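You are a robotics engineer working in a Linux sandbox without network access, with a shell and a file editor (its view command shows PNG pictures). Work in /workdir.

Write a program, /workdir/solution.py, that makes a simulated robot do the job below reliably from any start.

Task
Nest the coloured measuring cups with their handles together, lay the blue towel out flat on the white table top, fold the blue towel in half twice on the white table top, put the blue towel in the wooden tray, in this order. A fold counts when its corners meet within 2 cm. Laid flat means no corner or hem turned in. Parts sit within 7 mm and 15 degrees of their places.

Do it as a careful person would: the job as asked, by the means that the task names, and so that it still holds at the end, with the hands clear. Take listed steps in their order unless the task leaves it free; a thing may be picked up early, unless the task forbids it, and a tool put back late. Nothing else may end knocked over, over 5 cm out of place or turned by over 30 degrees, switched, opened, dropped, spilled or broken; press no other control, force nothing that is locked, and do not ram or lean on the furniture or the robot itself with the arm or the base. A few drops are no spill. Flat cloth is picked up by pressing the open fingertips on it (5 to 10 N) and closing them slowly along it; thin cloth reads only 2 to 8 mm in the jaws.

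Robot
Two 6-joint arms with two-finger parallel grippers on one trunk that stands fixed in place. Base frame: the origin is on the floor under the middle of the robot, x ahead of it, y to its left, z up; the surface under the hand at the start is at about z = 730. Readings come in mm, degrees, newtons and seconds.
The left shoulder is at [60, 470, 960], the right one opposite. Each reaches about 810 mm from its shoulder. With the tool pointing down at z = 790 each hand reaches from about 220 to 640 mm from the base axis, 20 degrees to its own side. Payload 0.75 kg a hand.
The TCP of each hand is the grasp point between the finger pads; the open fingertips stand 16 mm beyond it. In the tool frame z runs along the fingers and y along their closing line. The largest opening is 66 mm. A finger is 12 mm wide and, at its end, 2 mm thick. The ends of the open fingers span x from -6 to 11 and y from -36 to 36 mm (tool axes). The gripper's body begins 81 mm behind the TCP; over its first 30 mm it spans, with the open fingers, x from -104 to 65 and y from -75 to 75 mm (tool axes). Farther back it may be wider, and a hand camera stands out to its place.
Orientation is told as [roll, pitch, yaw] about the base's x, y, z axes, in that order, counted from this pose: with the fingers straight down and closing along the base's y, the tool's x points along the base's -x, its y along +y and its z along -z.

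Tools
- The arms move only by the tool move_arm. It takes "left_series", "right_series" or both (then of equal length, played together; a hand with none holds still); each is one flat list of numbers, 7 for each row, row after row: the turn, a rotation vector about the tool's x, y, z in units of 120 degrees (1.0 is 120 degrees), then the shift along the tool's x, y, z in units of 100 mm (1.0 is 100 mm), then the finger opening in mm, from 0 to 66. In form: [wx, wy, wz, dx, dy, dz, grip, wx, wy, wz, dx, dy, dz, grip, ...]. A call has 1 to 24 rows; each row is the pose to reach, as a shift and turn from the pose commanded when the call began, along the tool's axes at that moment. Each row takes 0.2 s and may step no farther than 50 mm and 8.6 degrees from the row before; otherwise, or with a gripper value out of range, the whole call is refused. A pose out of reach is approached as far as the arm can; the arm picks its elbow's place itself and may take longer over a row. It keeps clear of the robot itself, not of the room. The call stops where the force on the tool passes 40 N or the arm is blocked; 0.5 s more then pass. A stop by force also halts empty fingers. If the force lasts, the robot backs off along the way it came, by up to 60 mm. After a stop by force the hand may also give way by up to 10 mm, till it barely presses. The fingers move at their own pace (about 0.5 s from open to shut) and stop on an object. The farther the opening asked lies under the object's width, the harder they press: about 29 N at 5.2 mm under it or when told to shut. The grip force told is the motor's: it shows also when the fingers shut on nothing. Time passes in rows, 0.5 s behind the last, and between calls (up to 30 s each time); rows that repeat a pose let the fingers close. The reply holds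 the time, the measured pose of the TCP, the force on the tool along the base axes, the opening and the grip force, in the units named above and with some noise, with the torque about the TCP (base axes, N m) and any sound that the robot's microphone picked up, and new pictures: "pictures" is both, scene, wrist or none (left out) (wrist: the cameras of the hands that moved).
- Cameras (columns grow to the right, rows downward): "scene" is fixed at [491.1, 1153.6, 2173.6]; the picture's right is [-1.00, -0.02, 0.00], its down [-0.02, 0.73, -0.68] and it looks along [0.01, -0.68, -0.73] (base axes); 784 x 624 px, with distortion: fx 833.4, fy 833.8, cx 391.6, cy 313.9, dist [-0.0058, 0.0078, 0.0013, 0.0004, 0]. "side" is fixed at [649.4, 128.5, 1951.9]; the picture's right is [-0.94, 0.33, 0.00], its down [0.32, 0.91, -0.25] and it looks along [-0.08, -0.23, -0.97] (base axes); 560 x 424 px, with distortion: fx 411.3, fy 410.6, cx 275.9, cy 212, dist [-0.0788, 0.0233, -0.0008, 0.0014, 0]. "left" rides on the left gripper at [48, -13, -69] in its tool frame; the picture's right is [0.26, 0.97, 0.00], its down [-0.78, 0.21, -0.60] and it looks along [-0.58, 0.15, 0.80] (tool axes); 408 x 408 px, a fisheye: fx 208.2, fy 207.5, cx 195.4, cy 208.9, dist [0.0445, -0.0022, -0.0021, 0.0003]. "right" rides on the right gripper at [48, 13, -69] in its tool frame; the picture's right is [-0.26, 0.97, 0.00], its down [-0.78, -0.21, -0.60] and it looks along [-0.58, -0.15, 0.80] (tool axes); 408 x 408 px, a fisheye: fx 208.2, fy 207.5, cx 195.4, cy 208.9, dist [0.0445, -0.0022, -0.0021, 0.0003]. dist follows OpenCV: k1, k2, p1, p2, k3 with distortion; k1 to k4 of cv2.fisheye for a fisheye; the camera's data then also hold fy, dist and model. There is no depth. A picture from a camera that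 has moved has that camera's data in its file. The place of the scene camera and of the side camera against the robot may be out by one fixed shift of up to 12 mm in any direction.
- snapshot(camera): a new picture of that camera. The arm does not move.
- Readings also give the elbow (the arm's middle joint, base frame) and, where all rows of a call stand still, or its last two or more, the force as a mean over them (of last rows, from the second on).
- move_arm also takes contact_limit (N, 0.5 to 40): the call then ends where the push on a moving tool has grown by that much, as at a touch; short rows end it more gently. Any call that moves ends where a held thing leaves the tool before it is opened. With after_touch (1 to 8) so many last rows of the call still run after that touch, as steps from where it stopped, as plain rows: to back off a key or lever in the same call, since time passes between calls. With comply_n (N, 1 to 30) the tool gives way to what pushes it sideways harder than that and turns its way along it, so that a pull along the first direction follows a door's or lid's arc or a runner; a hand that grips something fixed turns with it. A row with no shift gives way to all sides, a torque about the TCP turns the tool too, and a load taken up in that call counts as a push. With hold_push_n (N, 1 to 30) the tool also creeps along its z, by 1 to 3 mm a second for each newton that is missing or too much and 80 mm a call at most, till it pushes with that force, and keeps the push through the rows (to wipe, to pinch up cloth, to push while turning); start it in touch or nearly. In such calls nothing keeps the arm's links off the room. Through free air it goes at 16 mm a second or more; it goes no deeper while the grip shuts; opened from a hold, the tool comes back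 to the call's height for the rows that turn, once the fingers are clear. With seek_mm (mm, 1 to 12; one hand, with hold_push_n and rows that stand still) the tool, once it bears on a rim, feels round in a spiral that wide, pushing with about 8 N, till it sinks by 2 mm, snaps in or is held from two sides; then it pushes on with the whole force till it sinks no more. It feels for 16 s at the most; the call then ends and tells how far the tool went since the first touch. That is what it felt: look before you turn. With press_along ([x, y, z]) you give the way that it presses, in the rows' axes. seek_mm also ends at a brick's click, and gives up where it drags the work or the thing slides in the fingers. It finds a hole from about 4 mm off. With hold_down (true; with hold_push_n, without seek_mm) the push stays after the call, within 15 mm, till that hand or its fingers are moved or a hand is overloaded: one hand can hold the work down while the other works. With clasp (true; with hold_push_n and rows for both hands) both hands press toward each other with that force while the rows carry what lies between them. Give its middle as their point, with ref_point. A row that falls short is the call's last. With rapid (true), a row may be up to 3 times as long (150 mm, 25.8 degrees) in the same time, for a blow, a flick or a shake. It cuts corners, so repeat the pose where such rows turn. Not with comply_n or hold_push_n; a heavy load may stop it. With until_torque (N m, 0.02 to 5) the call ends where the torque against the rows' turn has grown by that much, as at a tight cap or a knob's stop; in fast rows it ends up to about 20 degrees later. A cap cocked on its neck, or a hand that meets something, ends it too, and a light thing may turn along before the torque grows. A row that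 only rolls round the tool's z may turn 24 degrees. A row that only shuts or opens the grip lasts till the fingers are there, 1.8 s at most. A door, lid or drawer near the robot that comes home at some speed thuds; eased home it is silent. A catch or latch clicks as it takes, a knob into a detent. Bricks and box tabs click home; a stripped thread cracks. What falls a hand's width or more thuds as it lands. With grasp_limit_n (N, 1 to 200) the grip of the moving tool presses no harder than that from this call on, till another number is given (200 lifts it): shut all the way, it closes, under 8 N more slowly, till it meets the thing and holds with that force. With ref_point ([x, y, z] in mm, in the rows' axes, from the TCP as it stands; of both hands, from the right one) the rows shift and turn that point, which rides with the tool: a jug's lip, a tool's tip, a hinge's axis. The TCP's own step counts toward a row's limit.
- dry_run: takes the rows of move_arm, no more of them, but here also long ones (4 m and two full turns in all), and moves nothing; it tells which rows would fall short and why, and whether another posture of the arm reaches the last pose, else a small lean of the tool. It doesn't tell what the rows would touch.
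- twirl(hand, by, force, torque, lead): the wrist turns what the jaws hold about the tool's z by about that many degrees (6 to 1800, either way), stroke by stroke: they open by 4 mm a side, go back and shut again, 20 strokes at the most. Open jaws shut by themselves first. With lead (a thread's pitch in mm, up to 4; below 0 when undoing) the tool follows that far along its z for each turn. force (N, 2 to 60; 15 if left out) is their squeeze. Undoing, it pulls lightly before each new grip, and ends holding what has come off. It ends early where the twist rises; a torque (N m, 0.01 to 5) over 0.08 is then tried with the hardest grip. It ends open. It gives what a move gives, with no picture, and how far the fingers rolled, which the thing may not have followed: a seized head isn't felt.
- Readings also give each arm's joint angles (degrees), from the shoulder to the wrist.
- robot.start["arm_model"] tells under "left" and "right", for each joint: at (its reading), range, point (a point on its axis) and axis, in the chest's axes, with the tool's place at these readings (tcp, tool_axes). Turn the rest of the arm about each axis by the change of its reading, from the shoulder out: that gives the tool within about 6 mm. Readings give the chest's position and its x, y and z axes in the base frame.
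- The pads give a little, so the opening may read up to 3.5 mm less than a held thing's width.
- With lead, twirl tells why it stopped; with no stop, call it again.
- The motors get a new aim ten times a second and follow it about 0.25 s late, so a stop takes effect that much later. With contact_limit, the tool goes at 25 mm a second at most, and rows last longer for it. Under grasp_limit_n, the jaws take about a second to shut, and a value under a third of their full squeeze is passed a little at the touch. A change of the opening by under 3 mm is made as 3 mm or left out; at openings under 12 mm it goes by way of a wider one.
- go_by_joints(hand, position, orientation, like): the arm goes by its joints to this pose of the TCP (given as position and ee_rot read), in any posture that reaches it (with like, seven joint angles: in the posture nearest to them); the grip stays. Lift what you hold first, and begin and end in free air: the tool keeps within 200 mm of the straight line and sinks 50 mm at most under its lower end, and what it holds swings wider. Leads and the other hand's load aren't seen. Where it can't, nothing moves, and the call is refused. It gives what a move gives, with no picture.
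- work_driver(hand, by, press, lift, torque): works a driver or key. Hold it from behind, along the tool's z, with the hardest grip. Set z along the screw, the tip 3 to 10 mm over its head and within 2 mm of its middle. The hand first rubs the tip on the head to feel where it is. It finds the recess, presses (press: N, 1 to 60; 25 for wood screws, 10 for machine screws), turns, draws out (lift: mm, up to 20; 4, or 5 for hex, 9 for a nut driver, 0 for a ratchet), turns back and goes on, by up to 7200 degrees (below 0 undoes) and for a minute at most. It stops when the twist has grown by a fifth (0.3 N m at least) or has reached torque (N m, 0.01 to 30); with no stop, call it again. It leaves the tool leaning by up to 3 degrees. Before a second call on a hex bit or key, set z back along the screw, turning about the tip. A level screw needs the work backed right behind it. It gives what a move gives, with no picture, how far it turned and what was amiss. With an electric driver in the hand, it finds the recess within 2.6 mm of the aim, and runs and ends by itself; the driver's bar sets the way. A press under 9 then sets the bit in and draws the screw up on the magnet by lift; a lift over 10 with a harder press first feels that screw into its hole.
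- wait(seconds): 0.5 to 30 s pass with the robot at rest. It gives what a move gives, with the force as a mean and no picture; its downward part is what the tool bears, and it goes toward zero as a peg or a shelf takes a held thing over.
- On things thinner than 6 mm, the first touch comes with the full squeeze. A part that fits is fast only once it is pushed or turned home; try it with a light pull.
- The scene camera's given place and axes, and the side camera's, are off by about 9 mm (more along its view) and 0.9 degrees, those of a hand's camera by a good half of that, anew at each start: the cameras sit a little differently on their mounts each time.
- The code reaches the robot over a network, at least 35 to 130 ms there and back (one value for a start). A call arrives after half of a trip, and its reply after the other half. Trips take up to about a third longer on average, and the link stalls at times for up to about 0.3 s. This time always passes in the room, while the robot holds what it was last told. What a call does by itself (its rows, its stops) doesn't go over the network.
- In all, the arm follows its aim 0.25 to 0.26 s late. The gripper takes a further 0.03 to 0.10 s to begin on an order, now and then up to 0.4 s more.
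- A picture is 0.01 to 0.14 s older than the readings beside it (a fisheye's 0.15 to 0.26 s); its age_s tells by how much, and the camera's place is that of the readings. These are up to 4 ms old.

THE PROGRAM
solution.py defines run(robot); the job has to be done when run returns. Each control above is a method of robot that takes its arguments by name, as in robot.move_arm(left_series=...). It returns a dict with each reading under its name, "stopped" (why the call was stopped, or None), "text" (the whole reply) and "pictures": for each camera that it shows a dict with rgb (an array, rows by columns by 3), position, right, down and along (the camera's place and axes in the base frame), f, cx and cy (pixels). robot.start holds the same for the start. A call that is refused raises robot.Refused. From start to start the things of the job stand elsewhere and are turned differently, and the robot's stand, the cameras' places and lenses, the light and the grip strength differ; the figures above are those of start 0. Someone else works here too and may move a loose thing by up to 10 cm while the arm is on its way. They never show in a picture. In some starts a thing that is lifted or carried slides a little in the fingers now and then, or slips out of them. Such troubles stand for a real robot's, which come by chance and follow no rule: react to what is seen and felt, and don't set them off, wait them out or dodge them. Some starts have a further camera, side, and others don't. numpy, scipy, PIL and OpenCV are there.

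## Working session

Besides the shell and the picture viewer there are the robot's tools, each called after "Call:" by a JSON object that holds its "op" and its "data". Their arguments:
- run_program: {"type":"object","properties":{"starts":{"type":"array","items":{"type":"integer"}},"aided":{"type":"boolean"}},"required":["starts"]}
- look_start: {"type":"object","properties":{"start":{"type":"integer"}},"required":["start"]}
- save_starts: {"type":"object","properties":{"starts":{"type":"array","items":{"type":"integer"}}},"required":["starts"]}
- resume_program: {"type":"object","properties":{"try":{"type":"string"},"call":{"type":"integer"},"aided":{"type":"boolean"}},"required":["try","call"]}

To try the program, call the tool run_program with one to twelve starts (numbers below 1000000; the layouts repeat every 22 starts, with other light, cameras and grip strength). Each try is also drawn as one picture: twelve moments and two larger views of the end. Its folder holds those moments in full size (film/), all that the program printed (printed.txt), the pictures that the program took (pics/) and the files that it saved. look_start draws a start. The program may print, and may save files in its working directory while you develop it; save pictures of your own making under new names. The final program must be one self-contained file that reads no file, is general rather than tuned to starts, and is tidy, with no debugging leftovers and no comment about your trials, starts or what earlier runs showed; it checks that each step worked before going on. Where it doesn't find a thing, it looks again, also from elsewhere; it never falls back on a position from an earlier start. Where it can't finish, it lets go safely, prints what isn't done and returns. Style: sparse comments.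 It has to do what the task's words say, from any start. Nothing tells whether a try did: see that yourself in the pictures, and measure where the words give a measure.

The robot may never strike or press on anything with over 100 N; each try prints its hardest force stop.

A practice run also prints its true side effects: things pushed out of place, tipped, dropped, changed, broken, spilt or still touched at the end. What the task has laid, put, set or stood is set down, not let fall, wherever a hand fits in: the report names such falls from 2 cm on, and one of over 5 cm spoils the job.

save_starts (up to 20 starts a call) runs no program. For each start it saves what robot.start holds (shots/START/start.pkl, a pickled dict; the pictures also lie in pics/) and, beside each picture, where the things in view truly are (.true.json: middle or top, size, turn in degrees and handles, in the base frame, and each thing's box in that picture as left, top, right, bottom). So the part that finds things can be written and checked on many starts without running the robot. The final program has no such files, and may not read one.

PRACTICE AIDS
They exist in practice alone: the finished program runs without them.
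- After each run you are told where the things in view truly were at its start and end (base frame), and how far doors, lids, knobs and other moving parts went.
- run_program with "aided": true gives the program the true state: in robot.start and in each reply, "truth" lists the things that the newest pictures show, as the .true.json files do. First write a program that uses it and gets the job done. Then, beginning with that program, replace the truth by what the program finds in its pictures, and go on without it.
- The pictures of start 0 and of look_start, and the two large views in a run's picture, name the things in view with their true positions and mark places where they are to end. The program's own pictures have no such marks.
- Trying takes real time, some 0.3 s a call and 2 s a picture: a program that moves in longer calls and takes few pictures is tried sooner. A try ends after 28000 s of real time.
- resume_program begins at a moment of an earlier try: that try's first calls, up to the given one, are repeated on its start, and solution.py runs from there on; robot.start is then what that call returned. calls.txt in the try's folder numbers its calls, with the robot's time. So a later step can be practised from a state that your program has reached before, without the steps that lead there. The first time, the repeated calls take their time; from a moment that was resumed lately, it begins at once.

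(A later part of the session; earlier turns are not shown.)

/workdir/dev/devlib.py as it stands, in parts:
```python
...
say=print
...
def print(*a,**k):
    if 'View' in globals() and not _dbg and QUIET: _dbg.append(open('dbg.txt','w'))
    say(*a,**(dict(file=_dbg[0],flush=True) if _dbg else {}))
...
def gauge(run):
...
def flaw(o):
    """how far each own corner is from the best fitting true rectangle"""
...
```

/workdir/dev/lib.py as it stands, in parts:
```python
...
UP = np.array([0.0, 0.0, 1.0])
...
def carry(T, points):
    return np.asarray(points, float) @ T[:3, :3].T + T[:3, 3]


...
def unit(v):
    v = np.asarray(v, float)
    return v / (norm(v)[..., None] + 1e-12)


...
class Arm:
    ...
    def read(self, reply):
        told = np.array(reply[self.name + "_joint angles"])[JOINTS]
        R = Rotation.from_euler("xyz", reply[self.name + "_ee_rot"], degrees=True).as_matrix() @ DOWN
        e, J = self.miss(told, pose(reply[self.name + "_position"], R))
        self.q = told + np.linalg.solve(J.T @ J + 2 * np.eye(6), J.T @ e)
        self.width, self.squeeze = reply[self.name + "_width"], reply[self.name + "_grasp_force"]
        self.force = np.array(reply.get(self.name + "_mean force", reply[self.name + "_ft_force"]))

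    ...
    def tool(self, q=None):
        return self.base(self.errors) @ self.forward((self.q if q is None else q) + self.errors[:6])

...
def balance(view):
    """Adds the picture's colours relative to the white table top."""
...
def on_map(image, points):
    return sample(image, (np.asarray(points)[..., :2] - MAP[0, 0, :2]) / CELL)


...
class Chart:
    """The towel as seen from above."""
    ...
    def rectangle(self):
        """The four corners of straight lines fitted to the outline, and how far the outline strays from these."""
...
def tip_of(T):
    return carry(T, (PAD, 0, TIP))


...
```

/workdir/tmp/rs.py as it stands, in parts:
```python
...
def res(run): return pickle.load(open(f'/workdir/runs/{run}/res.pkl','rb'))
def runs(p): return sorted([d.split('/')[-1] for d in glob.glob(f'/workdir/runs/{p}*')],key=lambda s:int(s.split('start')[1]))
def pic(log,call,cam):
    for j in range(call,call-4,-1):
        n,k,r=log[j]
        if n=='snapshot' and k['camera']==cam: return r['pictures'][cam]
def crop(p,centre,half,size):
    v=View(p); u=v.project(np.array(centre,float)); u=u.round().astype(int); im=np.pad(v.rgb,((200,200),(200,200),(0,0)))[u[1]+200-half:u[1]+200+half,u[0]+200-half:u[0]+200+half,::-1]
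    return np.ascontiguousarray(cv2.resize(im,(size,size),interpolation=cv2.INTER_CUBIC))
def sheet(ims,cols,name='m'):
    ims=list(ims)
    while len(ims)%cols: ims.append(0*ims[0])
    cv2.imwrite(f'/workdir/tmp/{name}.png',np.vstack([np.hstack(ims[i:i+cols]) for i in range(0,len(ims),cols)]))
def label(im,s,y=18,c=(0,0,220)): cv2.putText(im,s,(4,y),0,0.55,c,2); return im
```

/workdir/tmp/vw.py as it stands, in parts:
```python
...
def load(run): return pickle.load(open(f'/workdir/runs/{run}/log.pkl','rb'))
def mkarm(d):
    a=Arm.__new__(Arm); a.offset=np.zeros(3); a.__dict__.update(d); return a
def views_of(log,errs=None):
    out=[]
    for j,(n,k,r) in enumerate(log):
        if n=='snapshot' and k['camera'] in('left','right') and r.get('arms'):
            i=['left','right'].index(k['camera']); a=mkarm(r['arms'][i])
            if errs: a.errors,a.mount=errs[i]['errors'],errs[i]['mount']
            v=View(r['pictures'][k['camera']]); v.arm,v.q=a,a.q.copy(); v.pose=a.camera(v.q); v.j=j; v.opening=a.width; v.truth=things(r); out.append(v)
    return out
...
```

```bash
cd /workdir && cat tmp/rs.py tmp/vw.py tmp/dg.py tmp/st.py tmp/dry2.py; ls runs | tail -30; nproc
```

```text
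exec(open('/workdir/tmp/vw.py').read())
import glob
def res(run): return pickle.load(open(f'/workdir/runs/{run}/res.pkl','rb'))
def runs(p): return sorted([d.split('/')[-1] for d in glob.glob(f'/workdir/runs/{p}*')],key=lambda s:int(s.split('start')[1]))
def pic(log,call,cam):
    for j in range(call,call-4,-1):
        n,k,r=log[j]
        if n=='snapshot' and k['camera']==cam: return r['pictures'][cam]
def crop(p,centre,half,size):
    v=View(p); u=v.project(np.array(centre,float)); u=u.round().astype(int); im=np.pad(v.rgb,((200,200),(200,200),(0,0)))[u[1]+200-half:u[1]+200+half,u[0]+200-half:u[0]+200+half,::-1]
    return np.ascontiguousarray(cv2.resize(im,(size,size),interpolation=cv2.INTER_CUBIC))
def sheet(ims,cols,name='m'):
    ims=list(ims)
    while len(ims)%cols: ims.append(0*ims[0])
    cv2.imwrite(f'/workdir/tmp/{name}.png',np.vstack([np.hstack(ims[i:i+cols]) for i in range(0,len(ims),cols)]))
def label(im,s,y=18,c=(0,0,220)): cv2.putText(im,s,(4,y),0,0.55,c,2); return im
import sys
exec(open('/workdir/dev/lib.py').read()); exec(open('/workdir/dev/devlib.py').read())
sys.path.insert(0,'/workdir/dev')
from mont import mont
def load(run): return pickle.load(open(f'/workdir/runs/{run}/log.pkl','rb'))
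def mkarm(d):
    a=Arm.__new__(Arm); a.offset=np.zeros(3); a.__dict__.update(d); return a
def views_of(log,errs=None):
    out=[]
    for j,(n,k,r) in enumerate(log):
        if n=='snapshot' and k['camera'] in('left','right') and r.get('arms'):
            i=['left','right'].index(k['camera']); a=mkarm(r['arms'][i])
            if errs: a.errors,a.mount=errs[i]['errors'],errs[i]['mount']
            v=View(r['pictures'][k['camera']]); v.arm,v.q=a,a.q.copy(); v.pose=a.camera(v.q); v.j=j; v.opening=a.width; v.truth=things(r); out.append(v)
    return out
def draw(ch,views,truth=None,xr=(760,170),yr=(260,-440),level=TABLE+1,extra=()):
    im=np.stack([mosaic(views,lambda v:np.ascontiguousarray(v.image[...,c]),level)[0] for c in (2,1,0)],-1)
    xs=np.arange(xr[0],xr[1],-1.); ys=np.arange(yr[0],yr[1],-1.)
    P=np.stack([*np.meshgrid(xs,ys,indexing='ij'),np.zeros((len(xs),len(ys)))],-1)
    im=np.ascontiguousarray(np.uint8((on_map(np.float32(im),P)*190).clip(0,255)))
    px=lambda p:(int(round(yr[0]-p[1])),int(round(xr[0]-p[0])))
    if ch.found:
        cv2.polylines(im,[np.array([px(p) for p in ch.outline])],True,(0,160,0),1)
        for c in ch.corners:
            cv2.line(im,px(c.tip),px(c.tip+40*heading(c.inward)),(0,0,255) if c.square else (0,200,255),2); cv2.putText(im,f'{c.angle:.0f}/{c.blunt:.0f}',px(c.tip),0,0.55,(0,0,0),2)
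    if truth is not None:
        for i,p in enumerate(truth): cv2.circle(im,px(p),4,(255,0,255),1); cv2.putText(im,str(i),px(p+[14,14,0]),0,0.6,(255,0,255),2)
    for p in extra: cv2.circle(im,px(p),5,(0,255,255),-1)
    return im
def tcorn(v,G):
    for o in v.truth:
        if 'towel' in o['name']: return carry(G,o['own_corners'])
exec(open('/workdir/tmp/rs.py').read())
ims=[]; sty=eval(sys.argv[2])
for run in runs(sys.argv[1]):
    R=res(run); h=None; log=None; prev=None
    for r in R:
        if r['label']=='hanging': h=r
        if r['label']=='scan':
            if r['used'] and not r['used'][0] and h and h['o'] and r['used'][1]==sty:
                log=log or load(run); V=views_of(log); G=gauge(run)
                def ch(r):
                    vs=[balance(v) for v in V if r['call']-8<=v.j<=r['call']]; im=draw(Chart(vs),vs,carry(G,r['o']['own_corners']),xr=(630,210),yr=(210,-350)); return cv2.resize(im,(320,240))
                t=np.mean(h['tips'],0)-UP*120
                ims.append(np.hstack([label(ch(prev),run[9:]+' before'),crop(pic(log,h['call'],'scene'),t,120,240),label(ch(r),str(flaw(r['o'])))]))
            prev=r
sheet(ims[:int(sys.argv[4])][int(sys.argv[3]):],2)
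exec(open('/workdir/tmp/vw.py').read())
# st.py RUN first count [cols] [size] [grun]: charts of the towel scans
run=sys.argv[1]; a=int(sys.argv[2]); n=int(sys.argv[3]); cols=int(sys.argv[4]) if len(sys.argv)>4 else 4; size=int(sys.argv[5]) if len(sys.argv)>5 else 440
log=load(run); G=gauge(sys.argv[6] if len(sys.argv)>6 else run); V=views_of(log)
scans=[V[i:i+4] for i in range(len(V)-3) if [v.j-V[i].j for v in V[i:i+4]]==[0,1,4,5]]
print(len(scans),'scans')
ims=[]
for k,vs in list(enumerate(scans))[a:a+n]:
    vs=[balance(v) for v in vs]; ch=Chart(vs); t=[tcorn(v,G) for v in vs]; t=next((x for x in t[::-1] if x is not None),None)
    im=draw(ch,vs,t,xr=(720,160),yr=(240,-400)); cv2.putText(im,f'{k} @{vs[-1].j}',(5,25),0,0.9,(0,0,200),2)
    ims.append(cv2.resize(im,(size,size*im.shape[0]//im.shape[1]),interpolation=cv2.INTER_AREA))
while len(ims)%cols: ims.append(0*ims[0])
cv2.imwrite('/workdir/tmp/m.png',np.vstack([np.hstack(ims[i:i+cols]) for i in range(0,len(ims),cols)]))
exec(open('/workdir/tmp/vw.py').read())
log=load('025_start0'); base=[r for n,k,r in log if 'left_width' in r][-1]
class FR(Rig):
    def __init__(s):
        s.arms=[mkarm(a) for a in copy.deepcopy(log[-1][2]['arms'])]; s.left,s.right=s.arms; s.left.offset=np.zeros(3); s.right.offset=np.zeros(3); s.stopped=None; s.robot=s; s.t=0; s.worst=[]
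    def wait(s,seconds): s.t+=seconds
    def note(s,r): pass
    def look(s,*a): s.t+=1; return []
    def send(s,aims,grips=None,landed=False):
        for arm,qs in aims.items():
            Q=np.array([arm.aim]+list(qs)); st=np.abs(np.diff(Q,axis=0)).max()
            for q in qs:
                T=arm.tool(q); w=T[:3,3]-200*T[:3,2]
                if clearance(T)<0 or (w[0]<165 and w[2]<1050 and abs(w[1])<380) or q[4]<12 or st>14 or arm.room(q)<1 or (s.tw.heights is not None and s.tw.touches(T)) or (arm is s.right and w[1]<s.tw.tray[1,3]-150): print('     !',s.label,arm.name,'tip',tip_of(T).round(),'wrist',w.round(),'q',q.round(),'step',round(st),'touch',s.tw.touches(T)); break
            arm.aim=qs[-1]; arm.q=arm.goal.copy()
            if grips and arm in grips: arm.grip=grips[arm][-1]
            arm.width=max(arm.grip,3)
        s.t+=0.7+0.2*len(qs)
class C:
    def __init__(s,p,inw,sq=True): s.tip=s.apex=at(p,TABLE); s.inward=inw; s.square=sq; s.blunt=2; s.angle=90
class FC:
    mask=np.ones(MAP.shape[:2],np.uint8); corners=[]
def rect(m,ang,across,along):
    d,n=heading(ang),heading(ang+90); return np.array([m-across/2*d+along/2*n,m-across/2*d-along/2*n,m+across/2*d-along/2*n,m+across/2*d+along/2*n])
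for near,edge,tray in [(255,300,(555,-499,-3)),(205,350,(493,-441,8)),(205,350,(370,-454,5)),(255,250,(458,-545,1)),(205,300,(369,-524,-6)),(205,350,(431,-449,11))]:
    rig=FR(); cups=[Cup(*k) for k in CUP_KINDS]
    for i,c in enumerate(cups): c.foot=TABLE+4*i; c.pose=standing(525+(edge-250)*0.45,edge-72,60,c.foot)
    tw_=Towel(rig,cups); rig.tw=tw_; tw_.near=near; tw_.tray=standing(*tray,736); find_tray=lambda v:standing(*tray,736); rig.label='tray'
    tw_.look_at_tray(); m,ang=tw_.site(); print('==',near,edge,tray,'mid',tw_.middle,'site',m,ang)
    ch=FC(); Chart=lambda v,*a:ch
    def do(label,f):
        rig.label='scan'; tw_.scan(); rig.label=label; t=rig.t
        try: r=f(); print('  ',label,r,round(rig.t-t))
        except Trouble as e: print('  ',label,'TROUBLE',e)
    ch.corners=[C((400,60),-100)]; do('double',lambda:tw_.double_over(ch)); y=tw_.middle
    do('away1',lambda:tw_.lay(ch,(C((520,y+255),-118,False),C((285,y-96),11)),True))
    do('away2',lambda:tw_.lay(ch,(C((285,y+96),-11),C((520,y-255),118,False)),True))
    b=rect(m,ang,292,430)
    do('away3',lambda:tw_.lay(ch,(C(b[3],ang-135),C(b[2],ang+135)),True) and tw_.used)
    for st in (None,(50,6),(40,17),(32,5)):
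        tw_.style=st; do('final',lambda:(tw_.lay(ch,(C(b[0],ang-45),C(b[1],ang+45)),False),tw_.used))
    do('views',lambda:tw_.corner_views(b))
    do('fold1',lambda:tw_.fold(b,FOLDS[0]))
    do('fold2',lambda:tw_.fold(rect(CREASE+107*heading(-8),-8,212,292),FOLDS[1]))
    do('stow',lambda:tw_.stow(rect(CREASE+73*heading(-8),-8,146,212)))
044_start5
044_start6
044_start7
045_start16
046_start0
046_start1
046_start10
046_start13
046_start16
046_start17
046_start2
046_start3
046_start4
046_start5
046_start6
046_start7
047_start10
048_start6
049_start11
049_start12
049_start13
049_start14
049_start15
049_start18
049_start19
049_start2
049_start20
049_start21
049_start8
049_start9
2
```

View /workdir/start0/pics/000_scene.png

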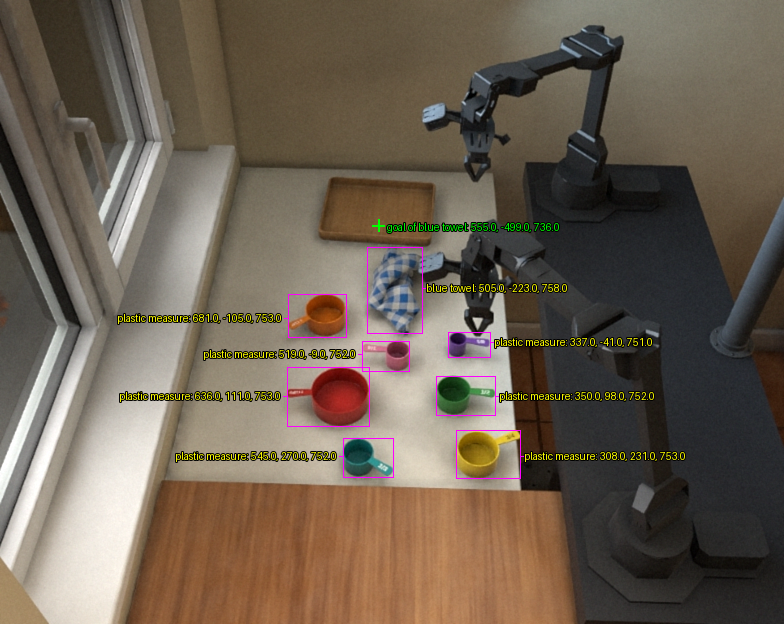

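```bash
cd /workdir && cat > tmp/ld.py <<'E'
exec(open('/workdir/tmp/rs.py').read())
ims=[]
for run in runs('049'):
    R=res(run); log=None; h=None
    for r in R:
        if r['label']=='landed': h=r
        if r['label']=='scan':
            if r['used'] and not r['used'][0] and r['used'][1] and h and h['call']>r['call']-25:
                log=log or load(run); p=pic(log,h['call'],'left')
                if p is None: continue
                im=np.ascontiguousarray(p['rgb'][60:330,60:350,::-1]); im=cv2.resize(im,None,fx=1.15,fy=1.15)
                ims.append(label(label(im,f"{run[9:]} {r['used'][1]} {flaw(r['o'])}"),str(h['w']),40))
            h=None
print(len(ims)); sheet(ims[:20],5)
E
python3 tmp/ld.py; grep -l "scooped" runs/*/dbg.txt runs/*/printed.txt 2>/dev/null
```

```text
29
runs/046_start10/dbg.txt
runs/049_start19/dbg.txt
```

View /workdir/tmp/m.png

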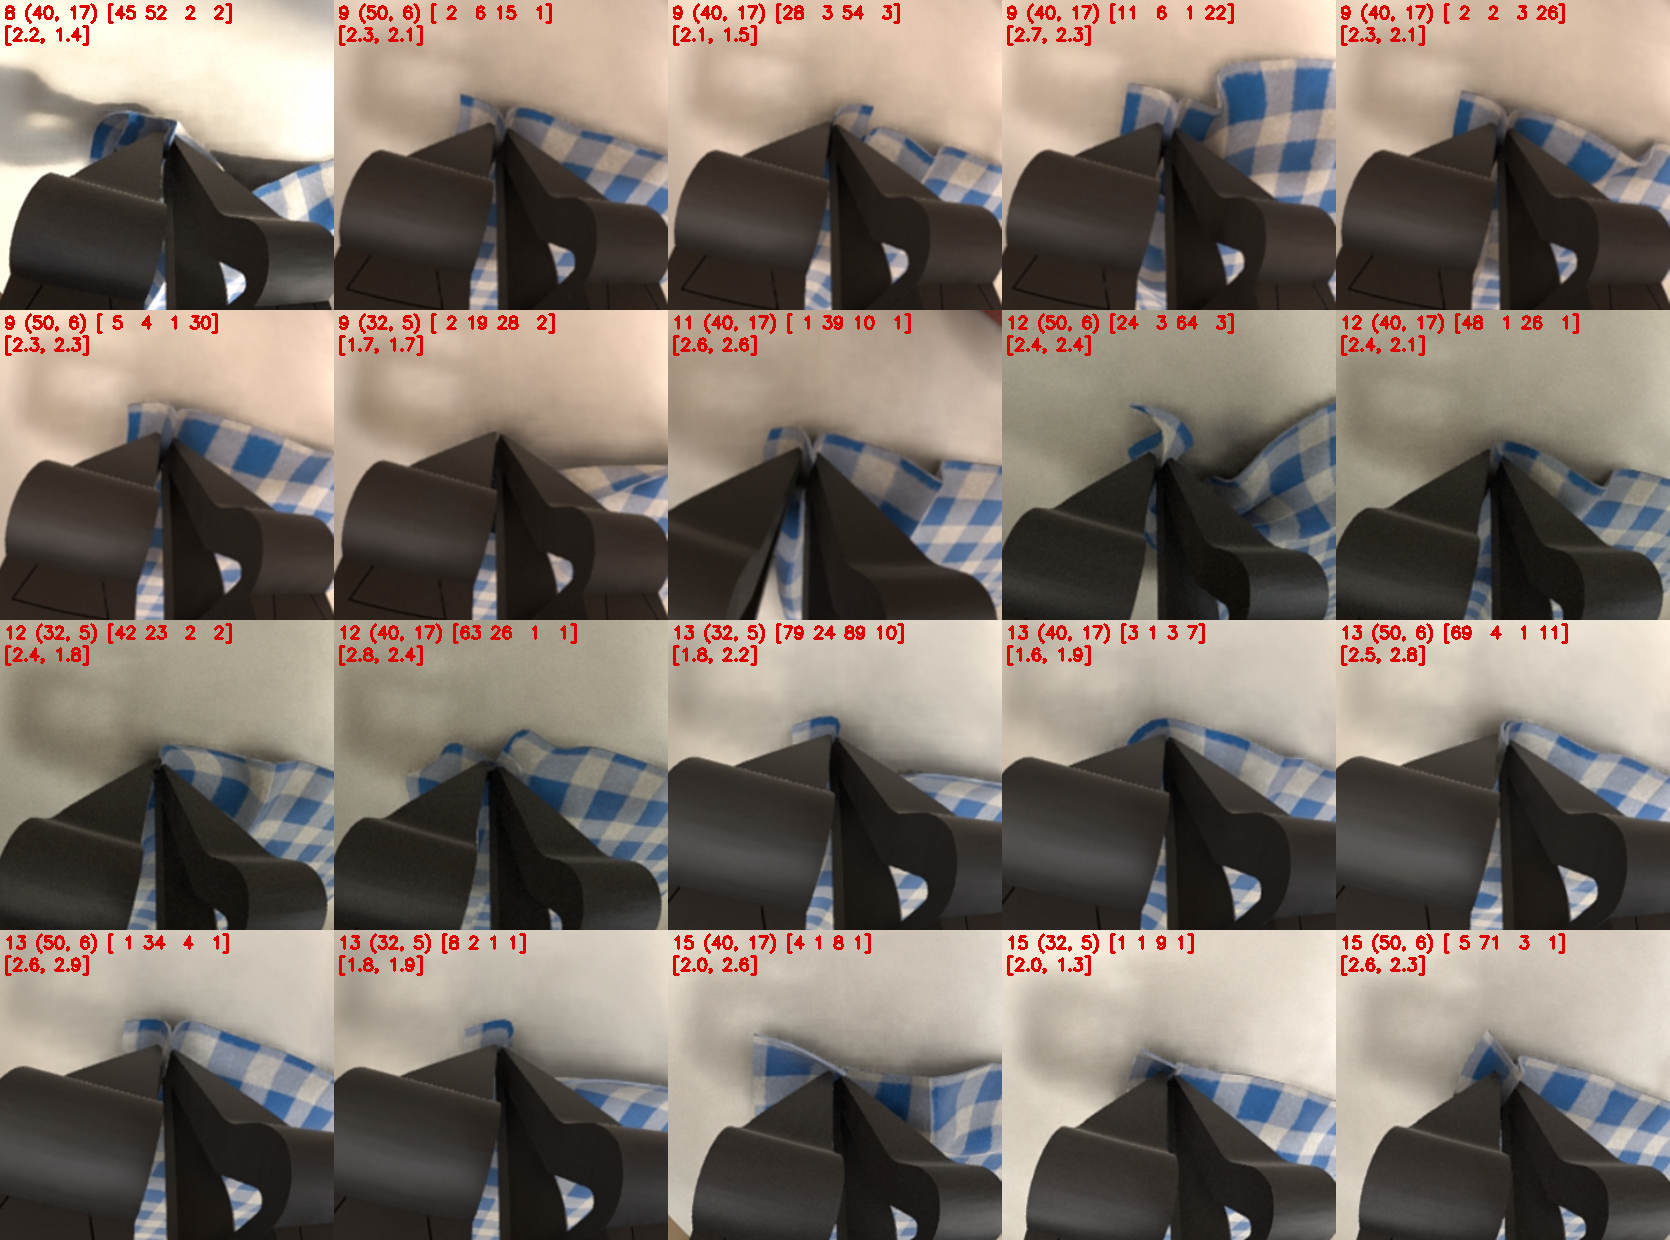

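```bash
cd /workdir && cat > tmp/tr.py <<'E'
exec(open('/workdir/tmp/rs.py').read())
for run in runs(sys.argv[1]):
    R=res(run); s=''; t=None; tr=''
    for r in R:
        if r['label']=='trouble': tr+='!'+r['e'].split()[-1][:4]
        if r['label']=='scan' and r['state']==0:
            u=r['used']; f=flaw(r['o'])
            k='D' if u is None else ('A' if u[0] else 'F')+('c' if u[1] is None else str(u[1][0]))
            s+=f" | {k}{tr} {r['share']:.2f}"+(' '+','.join(map(str,f)) if r['share']>0.7 else '')+(f" {r['t']-t:.0f}s" if t else ''); t=r['t']; tr=''
    print(run[9:],s)
E
python3 tmp/tr.py 049
```

```text
2  | D 0.18 | D!reac 0.12 54s | D!reac 0.21 57s | D!one 0.22 41s | D!towe 0.18 75s | D 0.18 6s | D 0.18 5s | D 0.18 6s
8  | D 0.17 | D!towe 0.18 80s | D!reac 0.19 54s | D!reac 0.12 54s | D!reac 0.14 55s | D!reac 0.17 57s | D!reac 0.18 62s | D 0.46 86s | D 0.56 81s | Ac 0.64 39s | D!towe 0.67 32s | F40 0.86 45,52,2,2 47s | Ac 0.78 62,30,20,0 39s | D!one 0.73 78,43,5,1 29s | Fc 0.76 18,1,124,6 38s | Ac 0.71 67,0,96,138 36s | D!towe 0.72 15,0,152,154 37s | D!towe 0.71 19,0,156,156 31s | D!towe 0.72 15,1,153,152 28s | D!towe 0.73 12,1,153,150 26s | D!towe 0.73 12,1,152,152 32s | D!slip 0.97 45,1,1,10 60s | Ac 0.90 38,1,9,7 42s | D 0.55 94s | Ac 0.60 39s | D 0.55 84s
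9  | D 0.18 | D 0.53 81s | Ac 0.72 1,1,118,143 37s | F50 0.96 2,6,15,1 46s | Fc 0.96 1,6,20,3 48s | F40 0.85 28,3,54,3 63s | A32 0.94 1,18,32,8 35s | D!towe 0.97 1,1,32,1 22s | D!towe 0.94 1,26,28,1 25s | D!towe 0.94 1,26,28,1 26s | D!towe 0.95 0,10,34,1 21s | D!slip 0.84 50,0,59,0 30s | Fc 0.90 0,0,84,45 39s | D!towe 0.91 1,2,74,40 39s | Fc 0.95 1,11,46,0 38s | A40 0.84 90,68,0,5 51s | Ac 0.73 51,110,118,0 36s | D 0.58 86s | Ac 0.67 38s | F40 0.96 11,6,1,22 47s | F40 0.95 2,2,3,26 42s | D!one 0.91 1,12,1,48 35s | A40 0.79 0,58,68,71 39s | Ac 0.74 65,0,68,148 36s | F50 0.90 5,4,1,30 45s | Fc 0.84 2,2,97,49 39s | D 0.51 84s | Ac 0.59 39s | F32 0.94 2,19,28,2 46s | Ac 0.82 1,66,65,15 38s | Ac 0.59 34s | D!one 0.25 38s
11  | D 0.19 | D!reac 0.21 64s | D!towe 0.34 73s | D 0.54 87s | Ac 0.38 39s | D 0.34 84s | D 0.31 84s | D!reac 0.16 62s | D 0.47 84s | D 0.48 5s | D 0.34 81s | D 0.35 86s | D 0.59 95s | D!towe 0.61 20s | D!towe 0.62 37s | Ac 0.68 35s | F40 0.89 1,39,10,1 48s | Ac 0.78 72,45,56,0 48s | D!towe 0.82 36,19,59,1 21s | D!towe 0.82 1,12,59,14 20s | D!one 0.70 32,14,73,0 27s | Ac 0.70 38s | D!one 0.68 29s | Ac 0.60 36s | Fc 0.94 54,1,1,1 38s | A50 0.93 46,1,5,2 50s | D!slip 0.91 49,2,7,1 32s | A50 0.86 52,1,13,18 40s
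12  | D 0.19 | D!reac 0.21 53s | D 0.35 88s | D 0.55 83s | Ac 0.52 36s | Ac 0.63 38s | D!one 0.58 26s | Ac 0.62 35s | F50 0.83 24,3,64,3 52s | A40 0.91 1,23,16,24 36s | F40 0.92 48,1,26,1 48s | Ac 0.69 52s | D!towe 0.71 99,2,79,3 35s | D!towe 0.74 45,1,73,13 21s | Ac 0.66 36s | Fc 0.93 2,1,56,6 38s | D!towe 0.93 2,1,56,6 38s | F32 0.87 42,23,2,2 42s | D!towe 0.83 52,34,0,1 24s | A40 0.81 8,1,77,36 40s | Fc 0.87 53,16,1,1 38s | D!towe 0.85 51,18,1,1 25s | D!towe 0.85 40,15,0,0 26s | A40 0.79 9,1,55,49 41s | D!slip 0.76 12,51,1,30 26s | D!towe 0.75 23,60,0,22 21s | F40 0.84 63,26,1,1 48s | Ac 0.89 28,0,14,10 38s | D 0.55 89s | Ac 0.53 37s | Ac 0.48 40s
13  | D 0.18 | D 0.38 85s | D 0.49 93s | D 0.54 92s | Ac 0.66 40s | F32 0.87 79,24,89,10 43s | F40 0.98 3,1,3,7 44s | F50 0.89 69,4,1,11 64s | Fc 0.84 34,0,41,52 48s | Ac 0.90 48,28,37,0 38s | D!towe 0.90 2,23,45,3 22s | D!one 0.91 1,31,33,12 40s | D!towe 0.93 3,32,14,1 27s | D!towe 0.91 10,35,1,1 21s | D!towe 0.93 2,34,2,1 26s | F50 0.91 1,34,4,1 42s | D 0.33 91s | D 0.38 81s | D 0.38 6s | D 0.38 6s | D 0.57 74s | D 0.49 77s | D 0.56 78s | Ac 0.72 0,14,104,104 36s | D!towe 0.71 0,11,112,114 21s | F32 0.97 8,2,1,1 42s
14  | D 0.19 | D 0.37 83s | D!reac 0.14 51s | D!reac 0.26 60s | D 0.43 81s | D 0.43 6s | D 0.43 6s | D 0.43 6s
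15  | D 0.18 | D 0.40 83s | D!towe 0.17 28s | D!reac 0.15 53s | D!reac 0.16 52s | D!reac 0.18 63s | D!reac 0.14 53s | D 0.23 79s | D!reac 0.18 54s | D 0.26 79s | D 0.36 78s | D 0.35 81s | D 0.55 78s | Ac 0.74 108,0,104,26 38s | Ac 0.65 37s | F40 0.95 4,1,8,1 47s | D!towe 0.95 13,0,7,0 34s | D!one 0.96 1,7,5,0 32s | F32 0.97 1,1,9,1 45s | F50 0.90 5,71,3,1 59s | Fc 0.88 1,83,4,2 47s | D!one 0.82 1,76,40,17 46s | D!towe 0.84 2,71,28,7 33s | A40 0.75 66,0,69,98 35s
18  | D 0.17 | D 0.49 81s | D!reac 0.19 49s | D 0.35 85s | D!reac 0.29 59s | D 0.57 83s | Ac 0.75 2,2,102,124 36s | D!towe 0.73 1,0,118,148 30s | D!one 0.68 31s | F40 0.95 5,0,2,10 46s | Fc 0.97 0,1,2,5 47s | F50 0.89 3,22,2,23 61s | D!towe 0.89 1,56,1,16 39s | D!towe 0.88 2,58,1,27 24s | D!towe 0.91 2,66,4,14 23s | D!towe 0.90 1,71,2,12 28s | A32 0.98 0,4,0,3 40s | D!one 0.94 11,27,3,1 34s | D!towe 0.95 12,8,1,1 20s | D!one 0.95 9,8,1,9 34s | D!one 0.96 28,3,4,3 40s | Ac 0.73 0,107,80,45 35s | D!towe 0.74 0,71,98,60 26s | F32 0.98 3,7,1,1 46s
19  | D 0.20 | D 0.54 83s | Ac 0.63 41s | D!slip 0.62 36s | Ac 0.55 35s | Ac 0.69 44s | F50 0.85 51,0,28,54 50s | Ac 0.87 7,1,66,40 41s | D!towe 0.92 54,6,2,2 22s | D!towe 0.92 69,1,1,1 22s | Ac 0.65 34s | Fc 0.96 2,19,3,1 38s | D 0.59 96s | Ac 0.85 12,0,60,46 38s | F40 0.89 1,67,6,1 45s | A32 0.97 2,6,8,2 48s | D!one 0.97 7,1,1,2 28s | D!towe 0.95 10,2,3,1 24s | F32 0.98 2,3,2,5 46s | D!fing!fing!fing!fing!fing 0.30 404s
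20  | D 0.18 | D!reac 0.19 58s | D!reac 0.23 56s | D!towe 0.35 72s | D 0.55 80s | Ac 0.35 39s | D 0.54 77s | Ac 0.69 36s | Fc 0.91 3,1,6,51 38s | F50 0.89 71,1,1,4 57s | Ac 0.86 34,0,15,40 50s | D!one 0.93 50,3,9,8 28s | D!one 0.93 46,20,1,1 39s | Ac 0.67 36s | F32 0.97 22,1,1,2 45s | Ac 0.81 0,40,20,42 51s | D!towe 0.81 0,20,31,43 21s | D!towe 0.81 8,2,36,50 34s | D!towe 0.86 2,26,25,21 29s | D!towe 0.89 25,44,1,2 23s | D!towe 0.92 2,37,14,8 33s | D!towe 0.89 1,5,21,44 28s | D!towe 0.89 0,17,24,26 26s | D!one 0.84 65,45,2,4 37s | Ac 0.59 36s | D!towe 0.58 28s | Ac 0.62 35s | A40 0.69 44s | Ac 0.63 35s | F40 0.88 9,20,32,1 48s | Ac 0.77 3,2,65,43 50s | Fc 0.94 0,6,27,1 37s
21  | D 0.19 | D 0.42 86s | D 0.54 87s | Ac 0.60 38s | Ac 0.51 36s | D 0.44 77s | D 0.41 79s | D!slip 0.40 89s | D!reac 0.18 58s | D 0.36 85s | D 0.41 81s | D!reac 0.20 56s | D 0.44 87s | D 0.48 84s | D 0.39 80s | D!towe 0.40 29s | D!reac 0.21 54s | D 0.44 84s | D!one 0.43 29s | D!reac 0.16 52s
```

```bash
cd /workdir && cat > tmp/sw.py <<'E'
exec(open('/workdir/tmp/rs.py').read())
ims=[]
for run in sys.argv[1:]:
    R=res(run); log=load(run); on=False
    for r in R:
        if r['label']=='stow': on=True; print(run,r.get('scoop'),r['o'] and (r['o']['top_z'],np.array(r['o']['own_corners']).round().tolist()))
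        elif on and r['label'] in('touch','shut','lifted','landed'):
            p=pic(log,r['call'],'right'); ims.append(label(np.ascontiguousarray(p['rgb'][:,:,::-1]),r['label']+str(r['w'][1])))
        elif on and r['label']=='hanging': ims.append(crop(pic(log,r['call'],'scene'),r['tips'][1]-UP*120,110,408))
        elif on: on=False
print(len(ims)); sheet(ims[:12],4)
E
python3 tmp/sw.py 046_start10 049_start19; grep -n "scooped\|stowed" runs/046_start10/dbg.txt runs/049_start19/dbg.txt | head; ls runs | head -60 | tr '\n' ' '
```

```text
runs/046_start10/dbg.txt:137:   scooped 3.0 33.2
runs/049_start19/dbg.txt:321:   scooped 2.1 3.7
003_start0 004_start0 004_start1 004_start2 004_start7 005_start0 006_start0 006_start17 006_start3 006_start5 007_start0 007_start17 007_start3 007_start5 008_start0 008_start1 009_start1 009_start6 010_start0 010_start1 011_start0 012_start0 013_start0 014_start0 015_start0 016_start0 017_start0 018_start0 019_start0 020_start0 021_start0 022_start0 023_start0 024_start0 025_start0 026_start0 027_start0 028_start0 029_start0 030_start0 031_start0 032_start0 033_start0 034_start0 035_start0 036_start0 037_start0 038_start0 039_start0 040_start0 041_start0 042_start0 043_start0 044_start0 044_start1 044_start10 044_start13 044_start16 044_start17 044_start2 Traceback (most recent call last):
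  File "/workdir/tmp/sw.py", line 4, in <module>
    R=res(run); log=load(run); on=False
  File "<string>", line 3, in res
FileNotFoundError: [Errno 2] No such file or directory: '/workdir/runs/046_start10/res.pkl'
```

```bash
cd /workdir && for r in 037 038 039 040 041 042 043; do echo "== $r"; head -c 700 runs/${r}_start0/printed.txt | cut -c1-230 | head -8; done; cat > tmp/sw2.py <<'E'
exec(open('/workdir/tmp/rs.py').read())
ims=[]
for run in sys.argv[1:]:
    log=load(run)
    for j,(n,k,r) in enumerate(log):
        if n=='snapshot':
            p=r['pictures'][k['camera']]
            if k['camera']=='scene':
                a=mkarm(r['arms'][1]); ims.append(label(crop(p,tip_of(a.tool())-UP*60,110,300),f'{run[:3]} {j}'))
            elif k['camera']=='right': ims.append(label(cv2.resize(np.ascontiguousarray(p['rgb'][:,:,::-1]),(300,300)),f'{run[:3]} {j}'))
print(len(ims)); sheet(ims[:24],6)
E
python3 tmp/sw2.py 038_start0 039_start0 040_start0
```

```text
== 037
c call 460 [[544, -101, 731], [546, -94, 732], [549, -92, 733], [548, -96, 737]] open 0.27 top 747.0 
    left [297.  332.2 986.1] err [-0.8  0.9  0.6] w 65.8 g 0.1 f [ 2.2 -1.8 -0.7]; right [398.5 -56.  735. ] err [-1.3  1.2  3. ] w 3.9 g 6.1 f [-7.1 -7.7  8. ];
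shut call 469 [[551, -93, 731], [553, -86, 732], [556, -85, 733], [553, -89, 737]] open 0.24 top 755.0 
   moved [[7.0, 8.0, 0.0], [7.0, 8.0, 0.0], [7.0, 7.0, 0.0], [5.0, 7.0, 0.0]]
wall 32 pics 5 sim 14
Traceback (most recent call last):
== 038
c call 460 [[544, -101, 731], [546, -94, 732], [549, -92, 733], [548, -96, 737]] open 0.27 top 747.0 
    left [297.  332.2 986.1] err [-0.8  0.9  0.6] w 65.8 g 0.1 f [ 2.2 -1.8 -0.7]; right [399.1 -55.9 734.3] err [-0.8  1.3  2.3] w 10.4 g 26.8 f [-6.8 -7.4  7.8];
shut call 469 [[551, -93, 731], [553, -86, 732], [557, -85, 733], [553, -87, 737]] open 0.25 top 752.0 
   moved [[7.0, 8.0, 0.0], [7.0, 8.0, 0.0], [8.0, 7.0, 0.0], [5.0, 9.0, 0.0]]
    left [296.8 332.5 986.3] err [-1.   1.2  0.8] w 65.8 g 0.0 f [ 2.  -1.1 -0.4]; right [425.2 -72.2 928.5] err [-0.7  0.  -1.5] w 9.6 g 25.7 f [ 0.5  1.8 -3.7];
up call 474 [[405, -134, 769], [479, -99, 731], [495, -102, 731], [462, -96, 788]] open 0
== 039
c call 460 [[544, -101, 731], [546, -94, 732], [549, -92, 733], [548, -96, 737]] open 0.27 top 747.0 
    left [297.  332.3 986.1] err [-0.8  1.   0.6] w 65.8 g 0.1 f [ 2.1 -1.7 -0.7]; right [415.9 -48.1 733.6] err [-0.6 -0.4  0.6] w 3.1 g 22.9 f [-3.6 -3.7  6.2];
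shut call 469 [[549, -103, 731], [552, -97, 732], [555, -96, 733], [550, -99, 737]] open 0.23 top 770.0 
   moved [[5.0, -2.0, 0.0], [6.0, -3.0, 0.0], [6.0, -4.0, 0.0], [2.0, -3.0, 0.0]]
    left [296.8 332.5 986.2] err [-1.   1.2  0.7] w 65.8 g 0.0 f [ 3.6 -1.7 -1.6]; right [408.8 -53.1 778.1] err [-1.4 -1.8 -4. ] w 3.1 g 22.7 f [ 5.7  6.3 -3.5];
up call 474 [[534, -105, 731], [537, -98, 732], [541, -97, 733], [531, -107, 737]] op
== 040
c call 460 [[544, -101, 731], [546, -94, 732], [549, -92, 733], [548, -96, 737]] open 0.27 top 747.0 
    left [296.7 332.6 986.2] err [-1.1  1.3  0.7] w 65.8 g 0.1 f [ 1.7 -1.1 -1. ]; right [503.7 -85.2 738.1] err [ 1.6 -1.4  2.7] w 4.4 g 9.5 f [6.3 3.  0.5];
shut call 469 [[503, -91, 737], [505, -84, 736], [506, -84, 744], [506, -90, 749]] open 0.25 top 764.0 
   moved [[-41.0, 10.0, 6.0], [-41.0, 10.0, 4.0], [-43.0, 8.0, 11.0], [-42.0, 6.0, 12.0]]
    left [296.5 332.8 986.5] err [-1.3  1.5  1. ] w 65.8 g 0.0 f [ 1.6 -0.9 -0.5]; right [431.1 -95.6 978.4] err [ 0.1 -0.7 -1.6] w 4.4 g 10.4 f [-0.5  0.6 -4.2];
up call 474 [[430, -101, 982], [432, -95, 978], [433, -92, 986], [432, -95, 994]] 
== 041
c call 460 [[544, -101, 731], [546, -94, 732], [549, -92, 733], [548, -96, 737]] open 0.27 top 747.0 
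    left [297.2 333.  986.2] err [-0.6  1.8  0.7] w 65.8 g 0.1 f [ 3.2 -2.3  0.2]; right [360.6  10.8 734.6] err [-0.9  1.2  0.9] w 3.1 g 29.2 f [-4.8 -5.4  7.3];
shut call 469 [[542, -100, 731], [544, -93, 732], [547, -91, 733], [546, -94, 737]] open 0.24 top 756.0 
   moved [[-2.0, 1.0, 0.0], [-2.0, 1.0, 0.0], [-2.0, 1.0, 0.0], [-2.0, 2.0, 0.0]]
    left [296.7 333.4 986.4] err [-1.   2.1  0.9] w 65.8 g 0.1 f [ 1.8 -0.7 -1.8]; right [446.  -29.2 978.5] err [ 0.6  1.2 -1.6] w 3.1 g 28.5 f [ 3.   3.3 -1.6];
up call 474 [[426, -56, 758], [445, -48, 753], [489, -18, 770], [489, -34, 769]] open
== 042
c call 460 [[544, -101, 731], [546, -94, 732], [549, -92, 733], [548, -96, 737]] open 0.27 top 747.0 
===== 40 rev 10
   w 3.9 28.9
up call 469 [[489, -204, 820], [491, -197, 819], [491, -194, 821], [493, -198, 833]] open 0.21 top 834.0 
released call 475 [[594, -245, 731], [595, -234, 731], [593, -238, 735], [538, -207, 748]] open 0.26 top 761.0 
   spread 70
===== 34 rev 70
   w 3.6 18.0
== 043
c call 460 [[544, -101, 731], [546, -94, 732], [549, -92, 733], [548, -96, 737]] open 0.27 top 747.0 
    left [296.8 333.2 986.6] err [-0.9  1.9  1. ] w 65.8 g 0.0 f [ 2.7 -1.8 -0.8]; right [517.5 -88.9 739.1] err [ 1.8 -1.5  3.7] w 3.9 g 4.7 f [6.9 3.4 0.7];
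shut call 467 [[537, -103, 733], [518, -91, 741], [519, -90, 751], [520, -89, 760]] open 0.26 top 760.0 
over call 470 [[584, -445, 783], [668, -418, 1013], [670, -424, 1023], [671, -428, 1031]] open 0.13 top 1031.0 
    left [296.4 333.6 987.4] err [-1.4  2.3  1.9] w 65.8 g 0.1 f [ 0.9 -0.7 -0.9]; right [ 474.1 -550.9  743.5] err [4.1 0.8 4.9] w 4.4 g 5.1 f [-6.9  2.9  6.7];
down call 474 [[551, -405, 737], [471, -547, 747], [476, -55
28
```

```bash
cd /workdir && python3 tmp/sw2.py 039_start0 041_start0 040_start0; cat runs/039_start0/printed.txt runs/041_start0/printed.txt | grep -v "left \[" | cut -c1-200
```

```text
29
c call 460 [[544, -101, 731], [546, -94, 732], [549, -92, 733], [548, -96, 737]] open 0.27 top 747.0 
shut call 469 [[549, -103, 731], [552, -97, 732], [555, -96, 733], [550, -99, 737]] open 0.23 top 770.0 
   moved [[5.0, -2.0, 0.0], [6.0, -3.0, 0.0], [6.0, -4.0, 0.0], [2.0, -3.0, 0.0]]
up call 474 [[534, -105, 731], [537, -98, 732], [541, -97, 733], [531, -107, 737]] open 0.21 top 814.0 
   meet 0-3 [ 3.  2. -6.] 1-2 [-4. -1. -1.] 0-1 [-3. -7. -1.] 3-2 [-10. -10.   4.]
before call 479 [[623, -298, 731], [620, -291, 732], [623, -289, 733], [620, -309, 734]] open 0.13 top 867.0 
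   meet 0-3 [ 3. 11. -3.] 1-2 [-3. -2. -1.] 0-1 [ 3. -7. -1.] 3-2 [ -3. -20.   1.]
over call 484 [[633, -374, 750], [639, -376, 761], [646, -375, 761], [650, -403, 762]] open 0.17 top 865.0 
   meet 0-3 [-17.  29. -12.] 1-2 [-7. -1.  0.] 0-1 [ -6.   2. -11.] 3-2 [  4. -28.   1.]
down call 489 [[623, -396, 750], [627, -398, 746], [629, -397, 748], [646, -423, 742]] open 0.21 top 784.0 
   meet 0-3 [-23.  27.   8.] 1-2 [-2. -1. -2.] 0-1 [-4.  2.  4.] 3-2 [ 17. -26.  -6.]
released call 495 [[619, -396, 750], [626, -397, 744], [633, -397, 745], [648, -423, 739]] open 0.22 top 782.0 
   meet 0-3 [-29.  27.  11.] 1-2 [-7. -0. -1.] 0-1 [-7.  1.  6.] 3-2 [ 15. -26.  -6.]
wall 135 pics 24 sim 39
c call 460 [[544, -101, 731], [546, -94, 732], [549, -92, 733], [548, -96, 737]] open 0.27 top 747.0 
shut call 469 [[542, -100, 731], [544, -93, 732], [547, -91, 733], [546, -94, 737]] open 0.24 top 756.0 
   moved [[-2.0, 1.0, 0.0], [-2.0, 1.0, 0.0], [-2.0, 1.0, 0.0], [-2.0, 2.0, 0.0]]
up call 474 [[426, -56, 758], [445, -48, 753], [489, -18, 770], [489, -34, 769]] open 0.1 top 994.0 
   meet 0-3 [-63. -22. -11.] 1-2 [-44. -30. -17.] 0-1 [-19.  -8.   5.] 3-2 [  0. -16.  -1.]
over call 479 [[676, -493, 799], [681, -473, 788], [699, -419, 795], [705, -434, 801]] open 0.1 top 1025.0 
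   meet 0-3 [-29. -59.  -2.] 1-2 [-18. -54.  -7.] 0-1 [ -5. -20.  11.] 3-2 [  6. -15.   6.]
down call 485 [[659, -495, 737], [671, -464, 737], [635, -419, 741], [645, -433, 744]] open 0.22 top 786.0 
   meet 0-3 [ 14. -62.  -7.] 1-2 [ 36. -45.  -4.] 0-1 [-12. -31.   0.] 3-2 [ 10. -14.   3.]
released call 491 [[659, -495, 737], [671, -464, 737], [635, -419, 737], [645, -432, 742]] open 0.23 top 787.0 
   meet 0-3 [ 14. -63.  -5.] 1-2 [ 36. -45.   0.] 0-1 [-12. -31.   0.] 3-2 [ 10. -13.   5.]
wall 126 pics 19 sim 44
```

View /workdir/tmp/m.png

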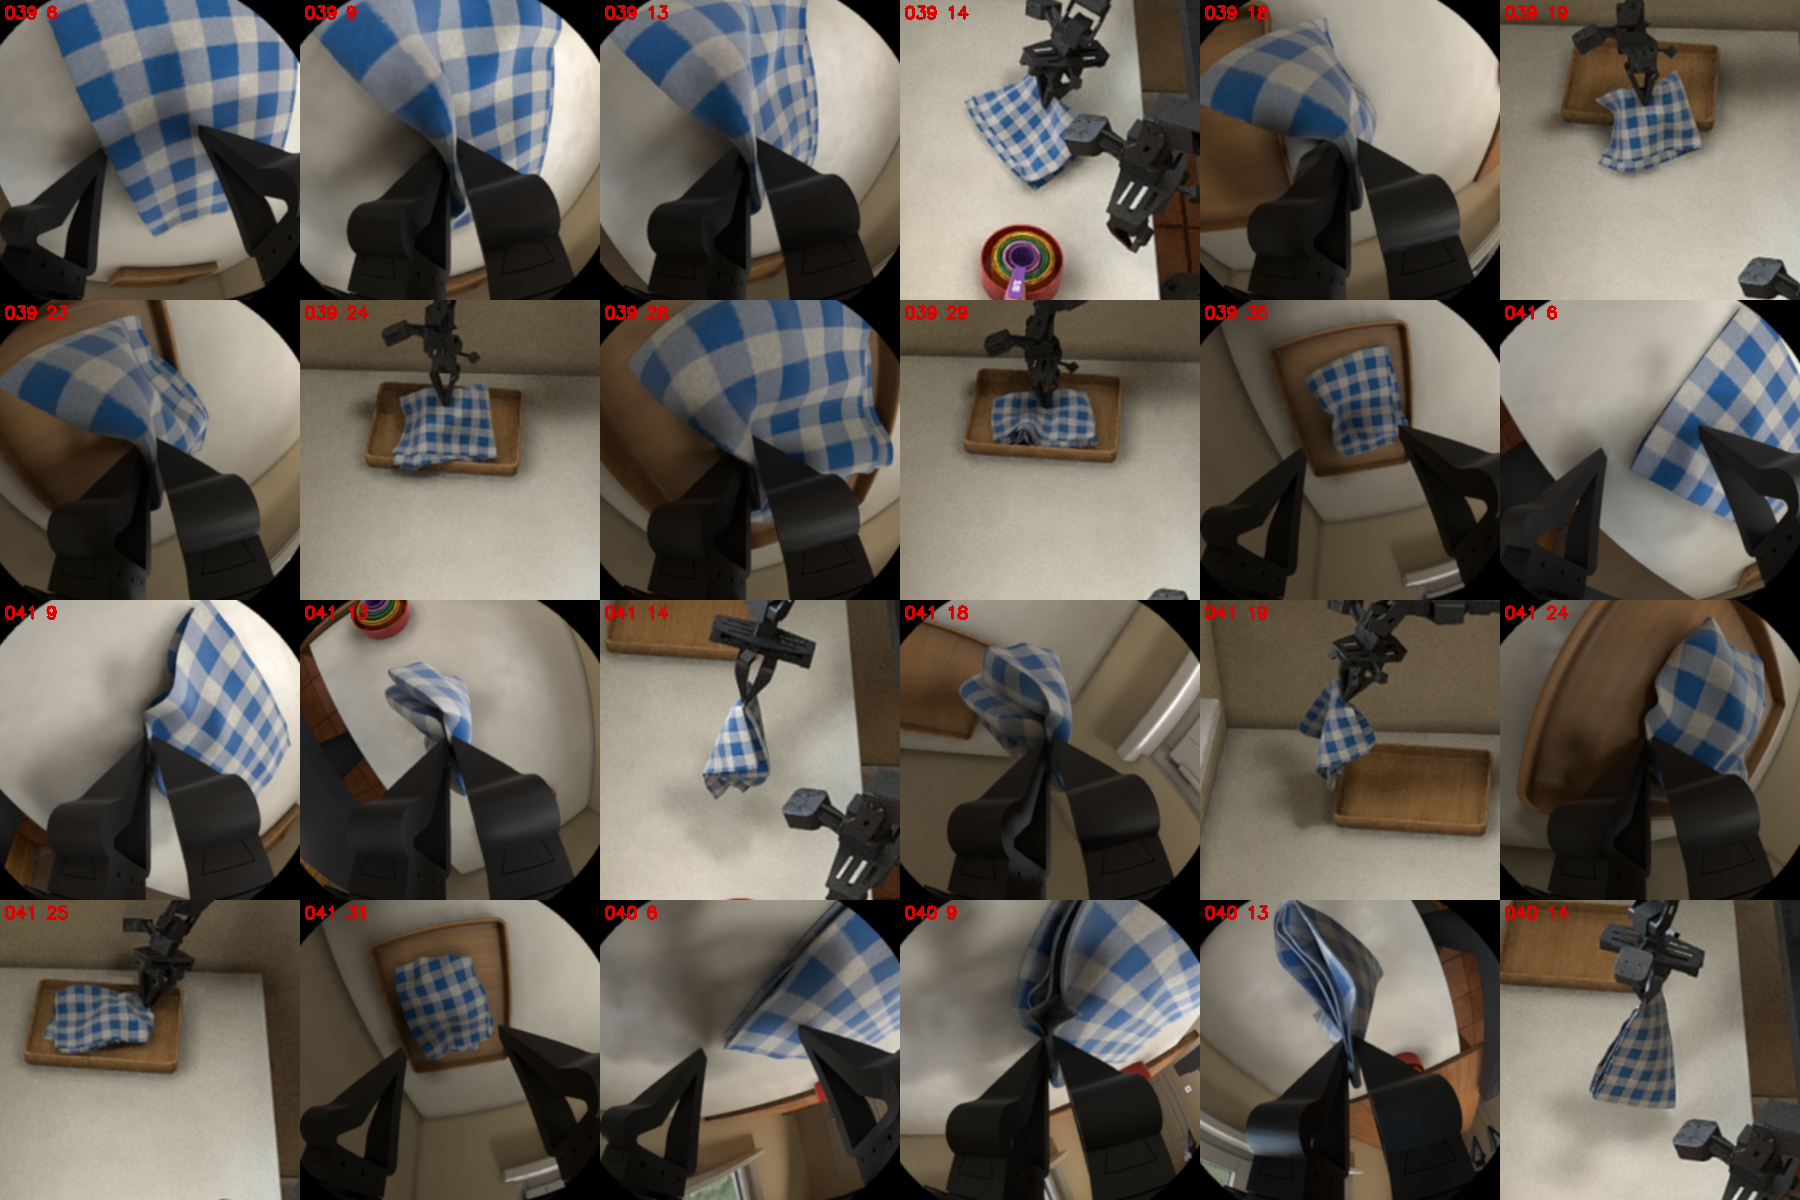

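```bash
cd /workdir && cat > tmp/fl0.py <<'E'
exec(open('/workdir/tmp/rs.py').read())
out=[]
for run in runs('049'):
    R=res(run); log=None; G=None
    for i,r in enumerate(R):
        if r['label']=='scan' and r['state']==0 and r['share']>0.87:
            if log is None: log=load(run); V=views_of(log); G=gauge(run)
            vs=[balance(v) for v in V if r['call']-8<=v.j<=r['call']]
            cl=[]
            if i+1<len(R) and R[i+1]['label']=='closeups': cl=[balance(v) for v in V if r['call']<v.j<=R[i+1]['call']]
            ch=Chart(vs); c2=Chart(vs+cl) if cl else None
            out.append(dict(run=run,call=r['call'],flaw=flaw(r['o']),open=r['o']['lies_open'],top=r['o']['top_z'],truth=carry(G,r['o']['own_corners']),used=r['used'],ch=ch.__dict__|{'corners':[c.__dict__ for c in ch.corners]},c2=c2 and c2.__dict__|{'corners':[c.__dict__ for c in c2.corners]}))
pickle.dump(out,open('/workdir/tmp/fl.pkl','wb')); say(len(out),sum(o['c2'] is not None for o in out))
E
time python3 tmp/fl0.py; cat > tmp/fl1.py <<'E'
exec(open('/workdir/tmp/rs.py').read())
D=pickle.load(open('/workdir/tmp/fl.pkl','rb'))
def mk(d):
    c=Chart.__new__(Chart); c.__dict__.update(d); return c
ims=[]
for o in sorted(D,key=lambda o:o['flaw'].max()):
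    if o['c2'] is None: continue
    row=[]
    for key in('ch','c2'):
        c=mk(o[key]); box,_=c.rectangle(); box=np.roll(box,-(box[:,1]-box[:,0]).argmax(),0); m=box.mean(0); n=unit(box[0]+box[3]-box[1]-box[2]); d=np.cross(n,UP)
        s,t=np.meshgrid(np.arange(165,-165,-1.5),np.arange(235,-235,-1.5),indexing='ij'); P=m+s[...,None]*d+t[...,None]*n
        im=cv2.cvtColor(np.uint8((255-on_map(np.float32(c.shade),P)*500).clip(0,255)),cv2.COLOR_GRAY2BGR); mm=on_map(c.mask,P)
        cv2.drawContours(im,cv2.findContours(mm,cv2.RETR_EXTERNAL,cv2.CHAIN_APPROX_NONE)[0],-1,(0,160,0),1); row.append(im)
    label(row[0],f"{o['run'][9:]} {o['flaw']} {o['open']} {o['top']}",120); ims.append(np.hstack(row))
sheet(ims[:18],3)
E
python3 tmp/fl1.py
```

```text
74 27
real	0m14.565s
user	0m13.803s
sys	0m1.583s
```

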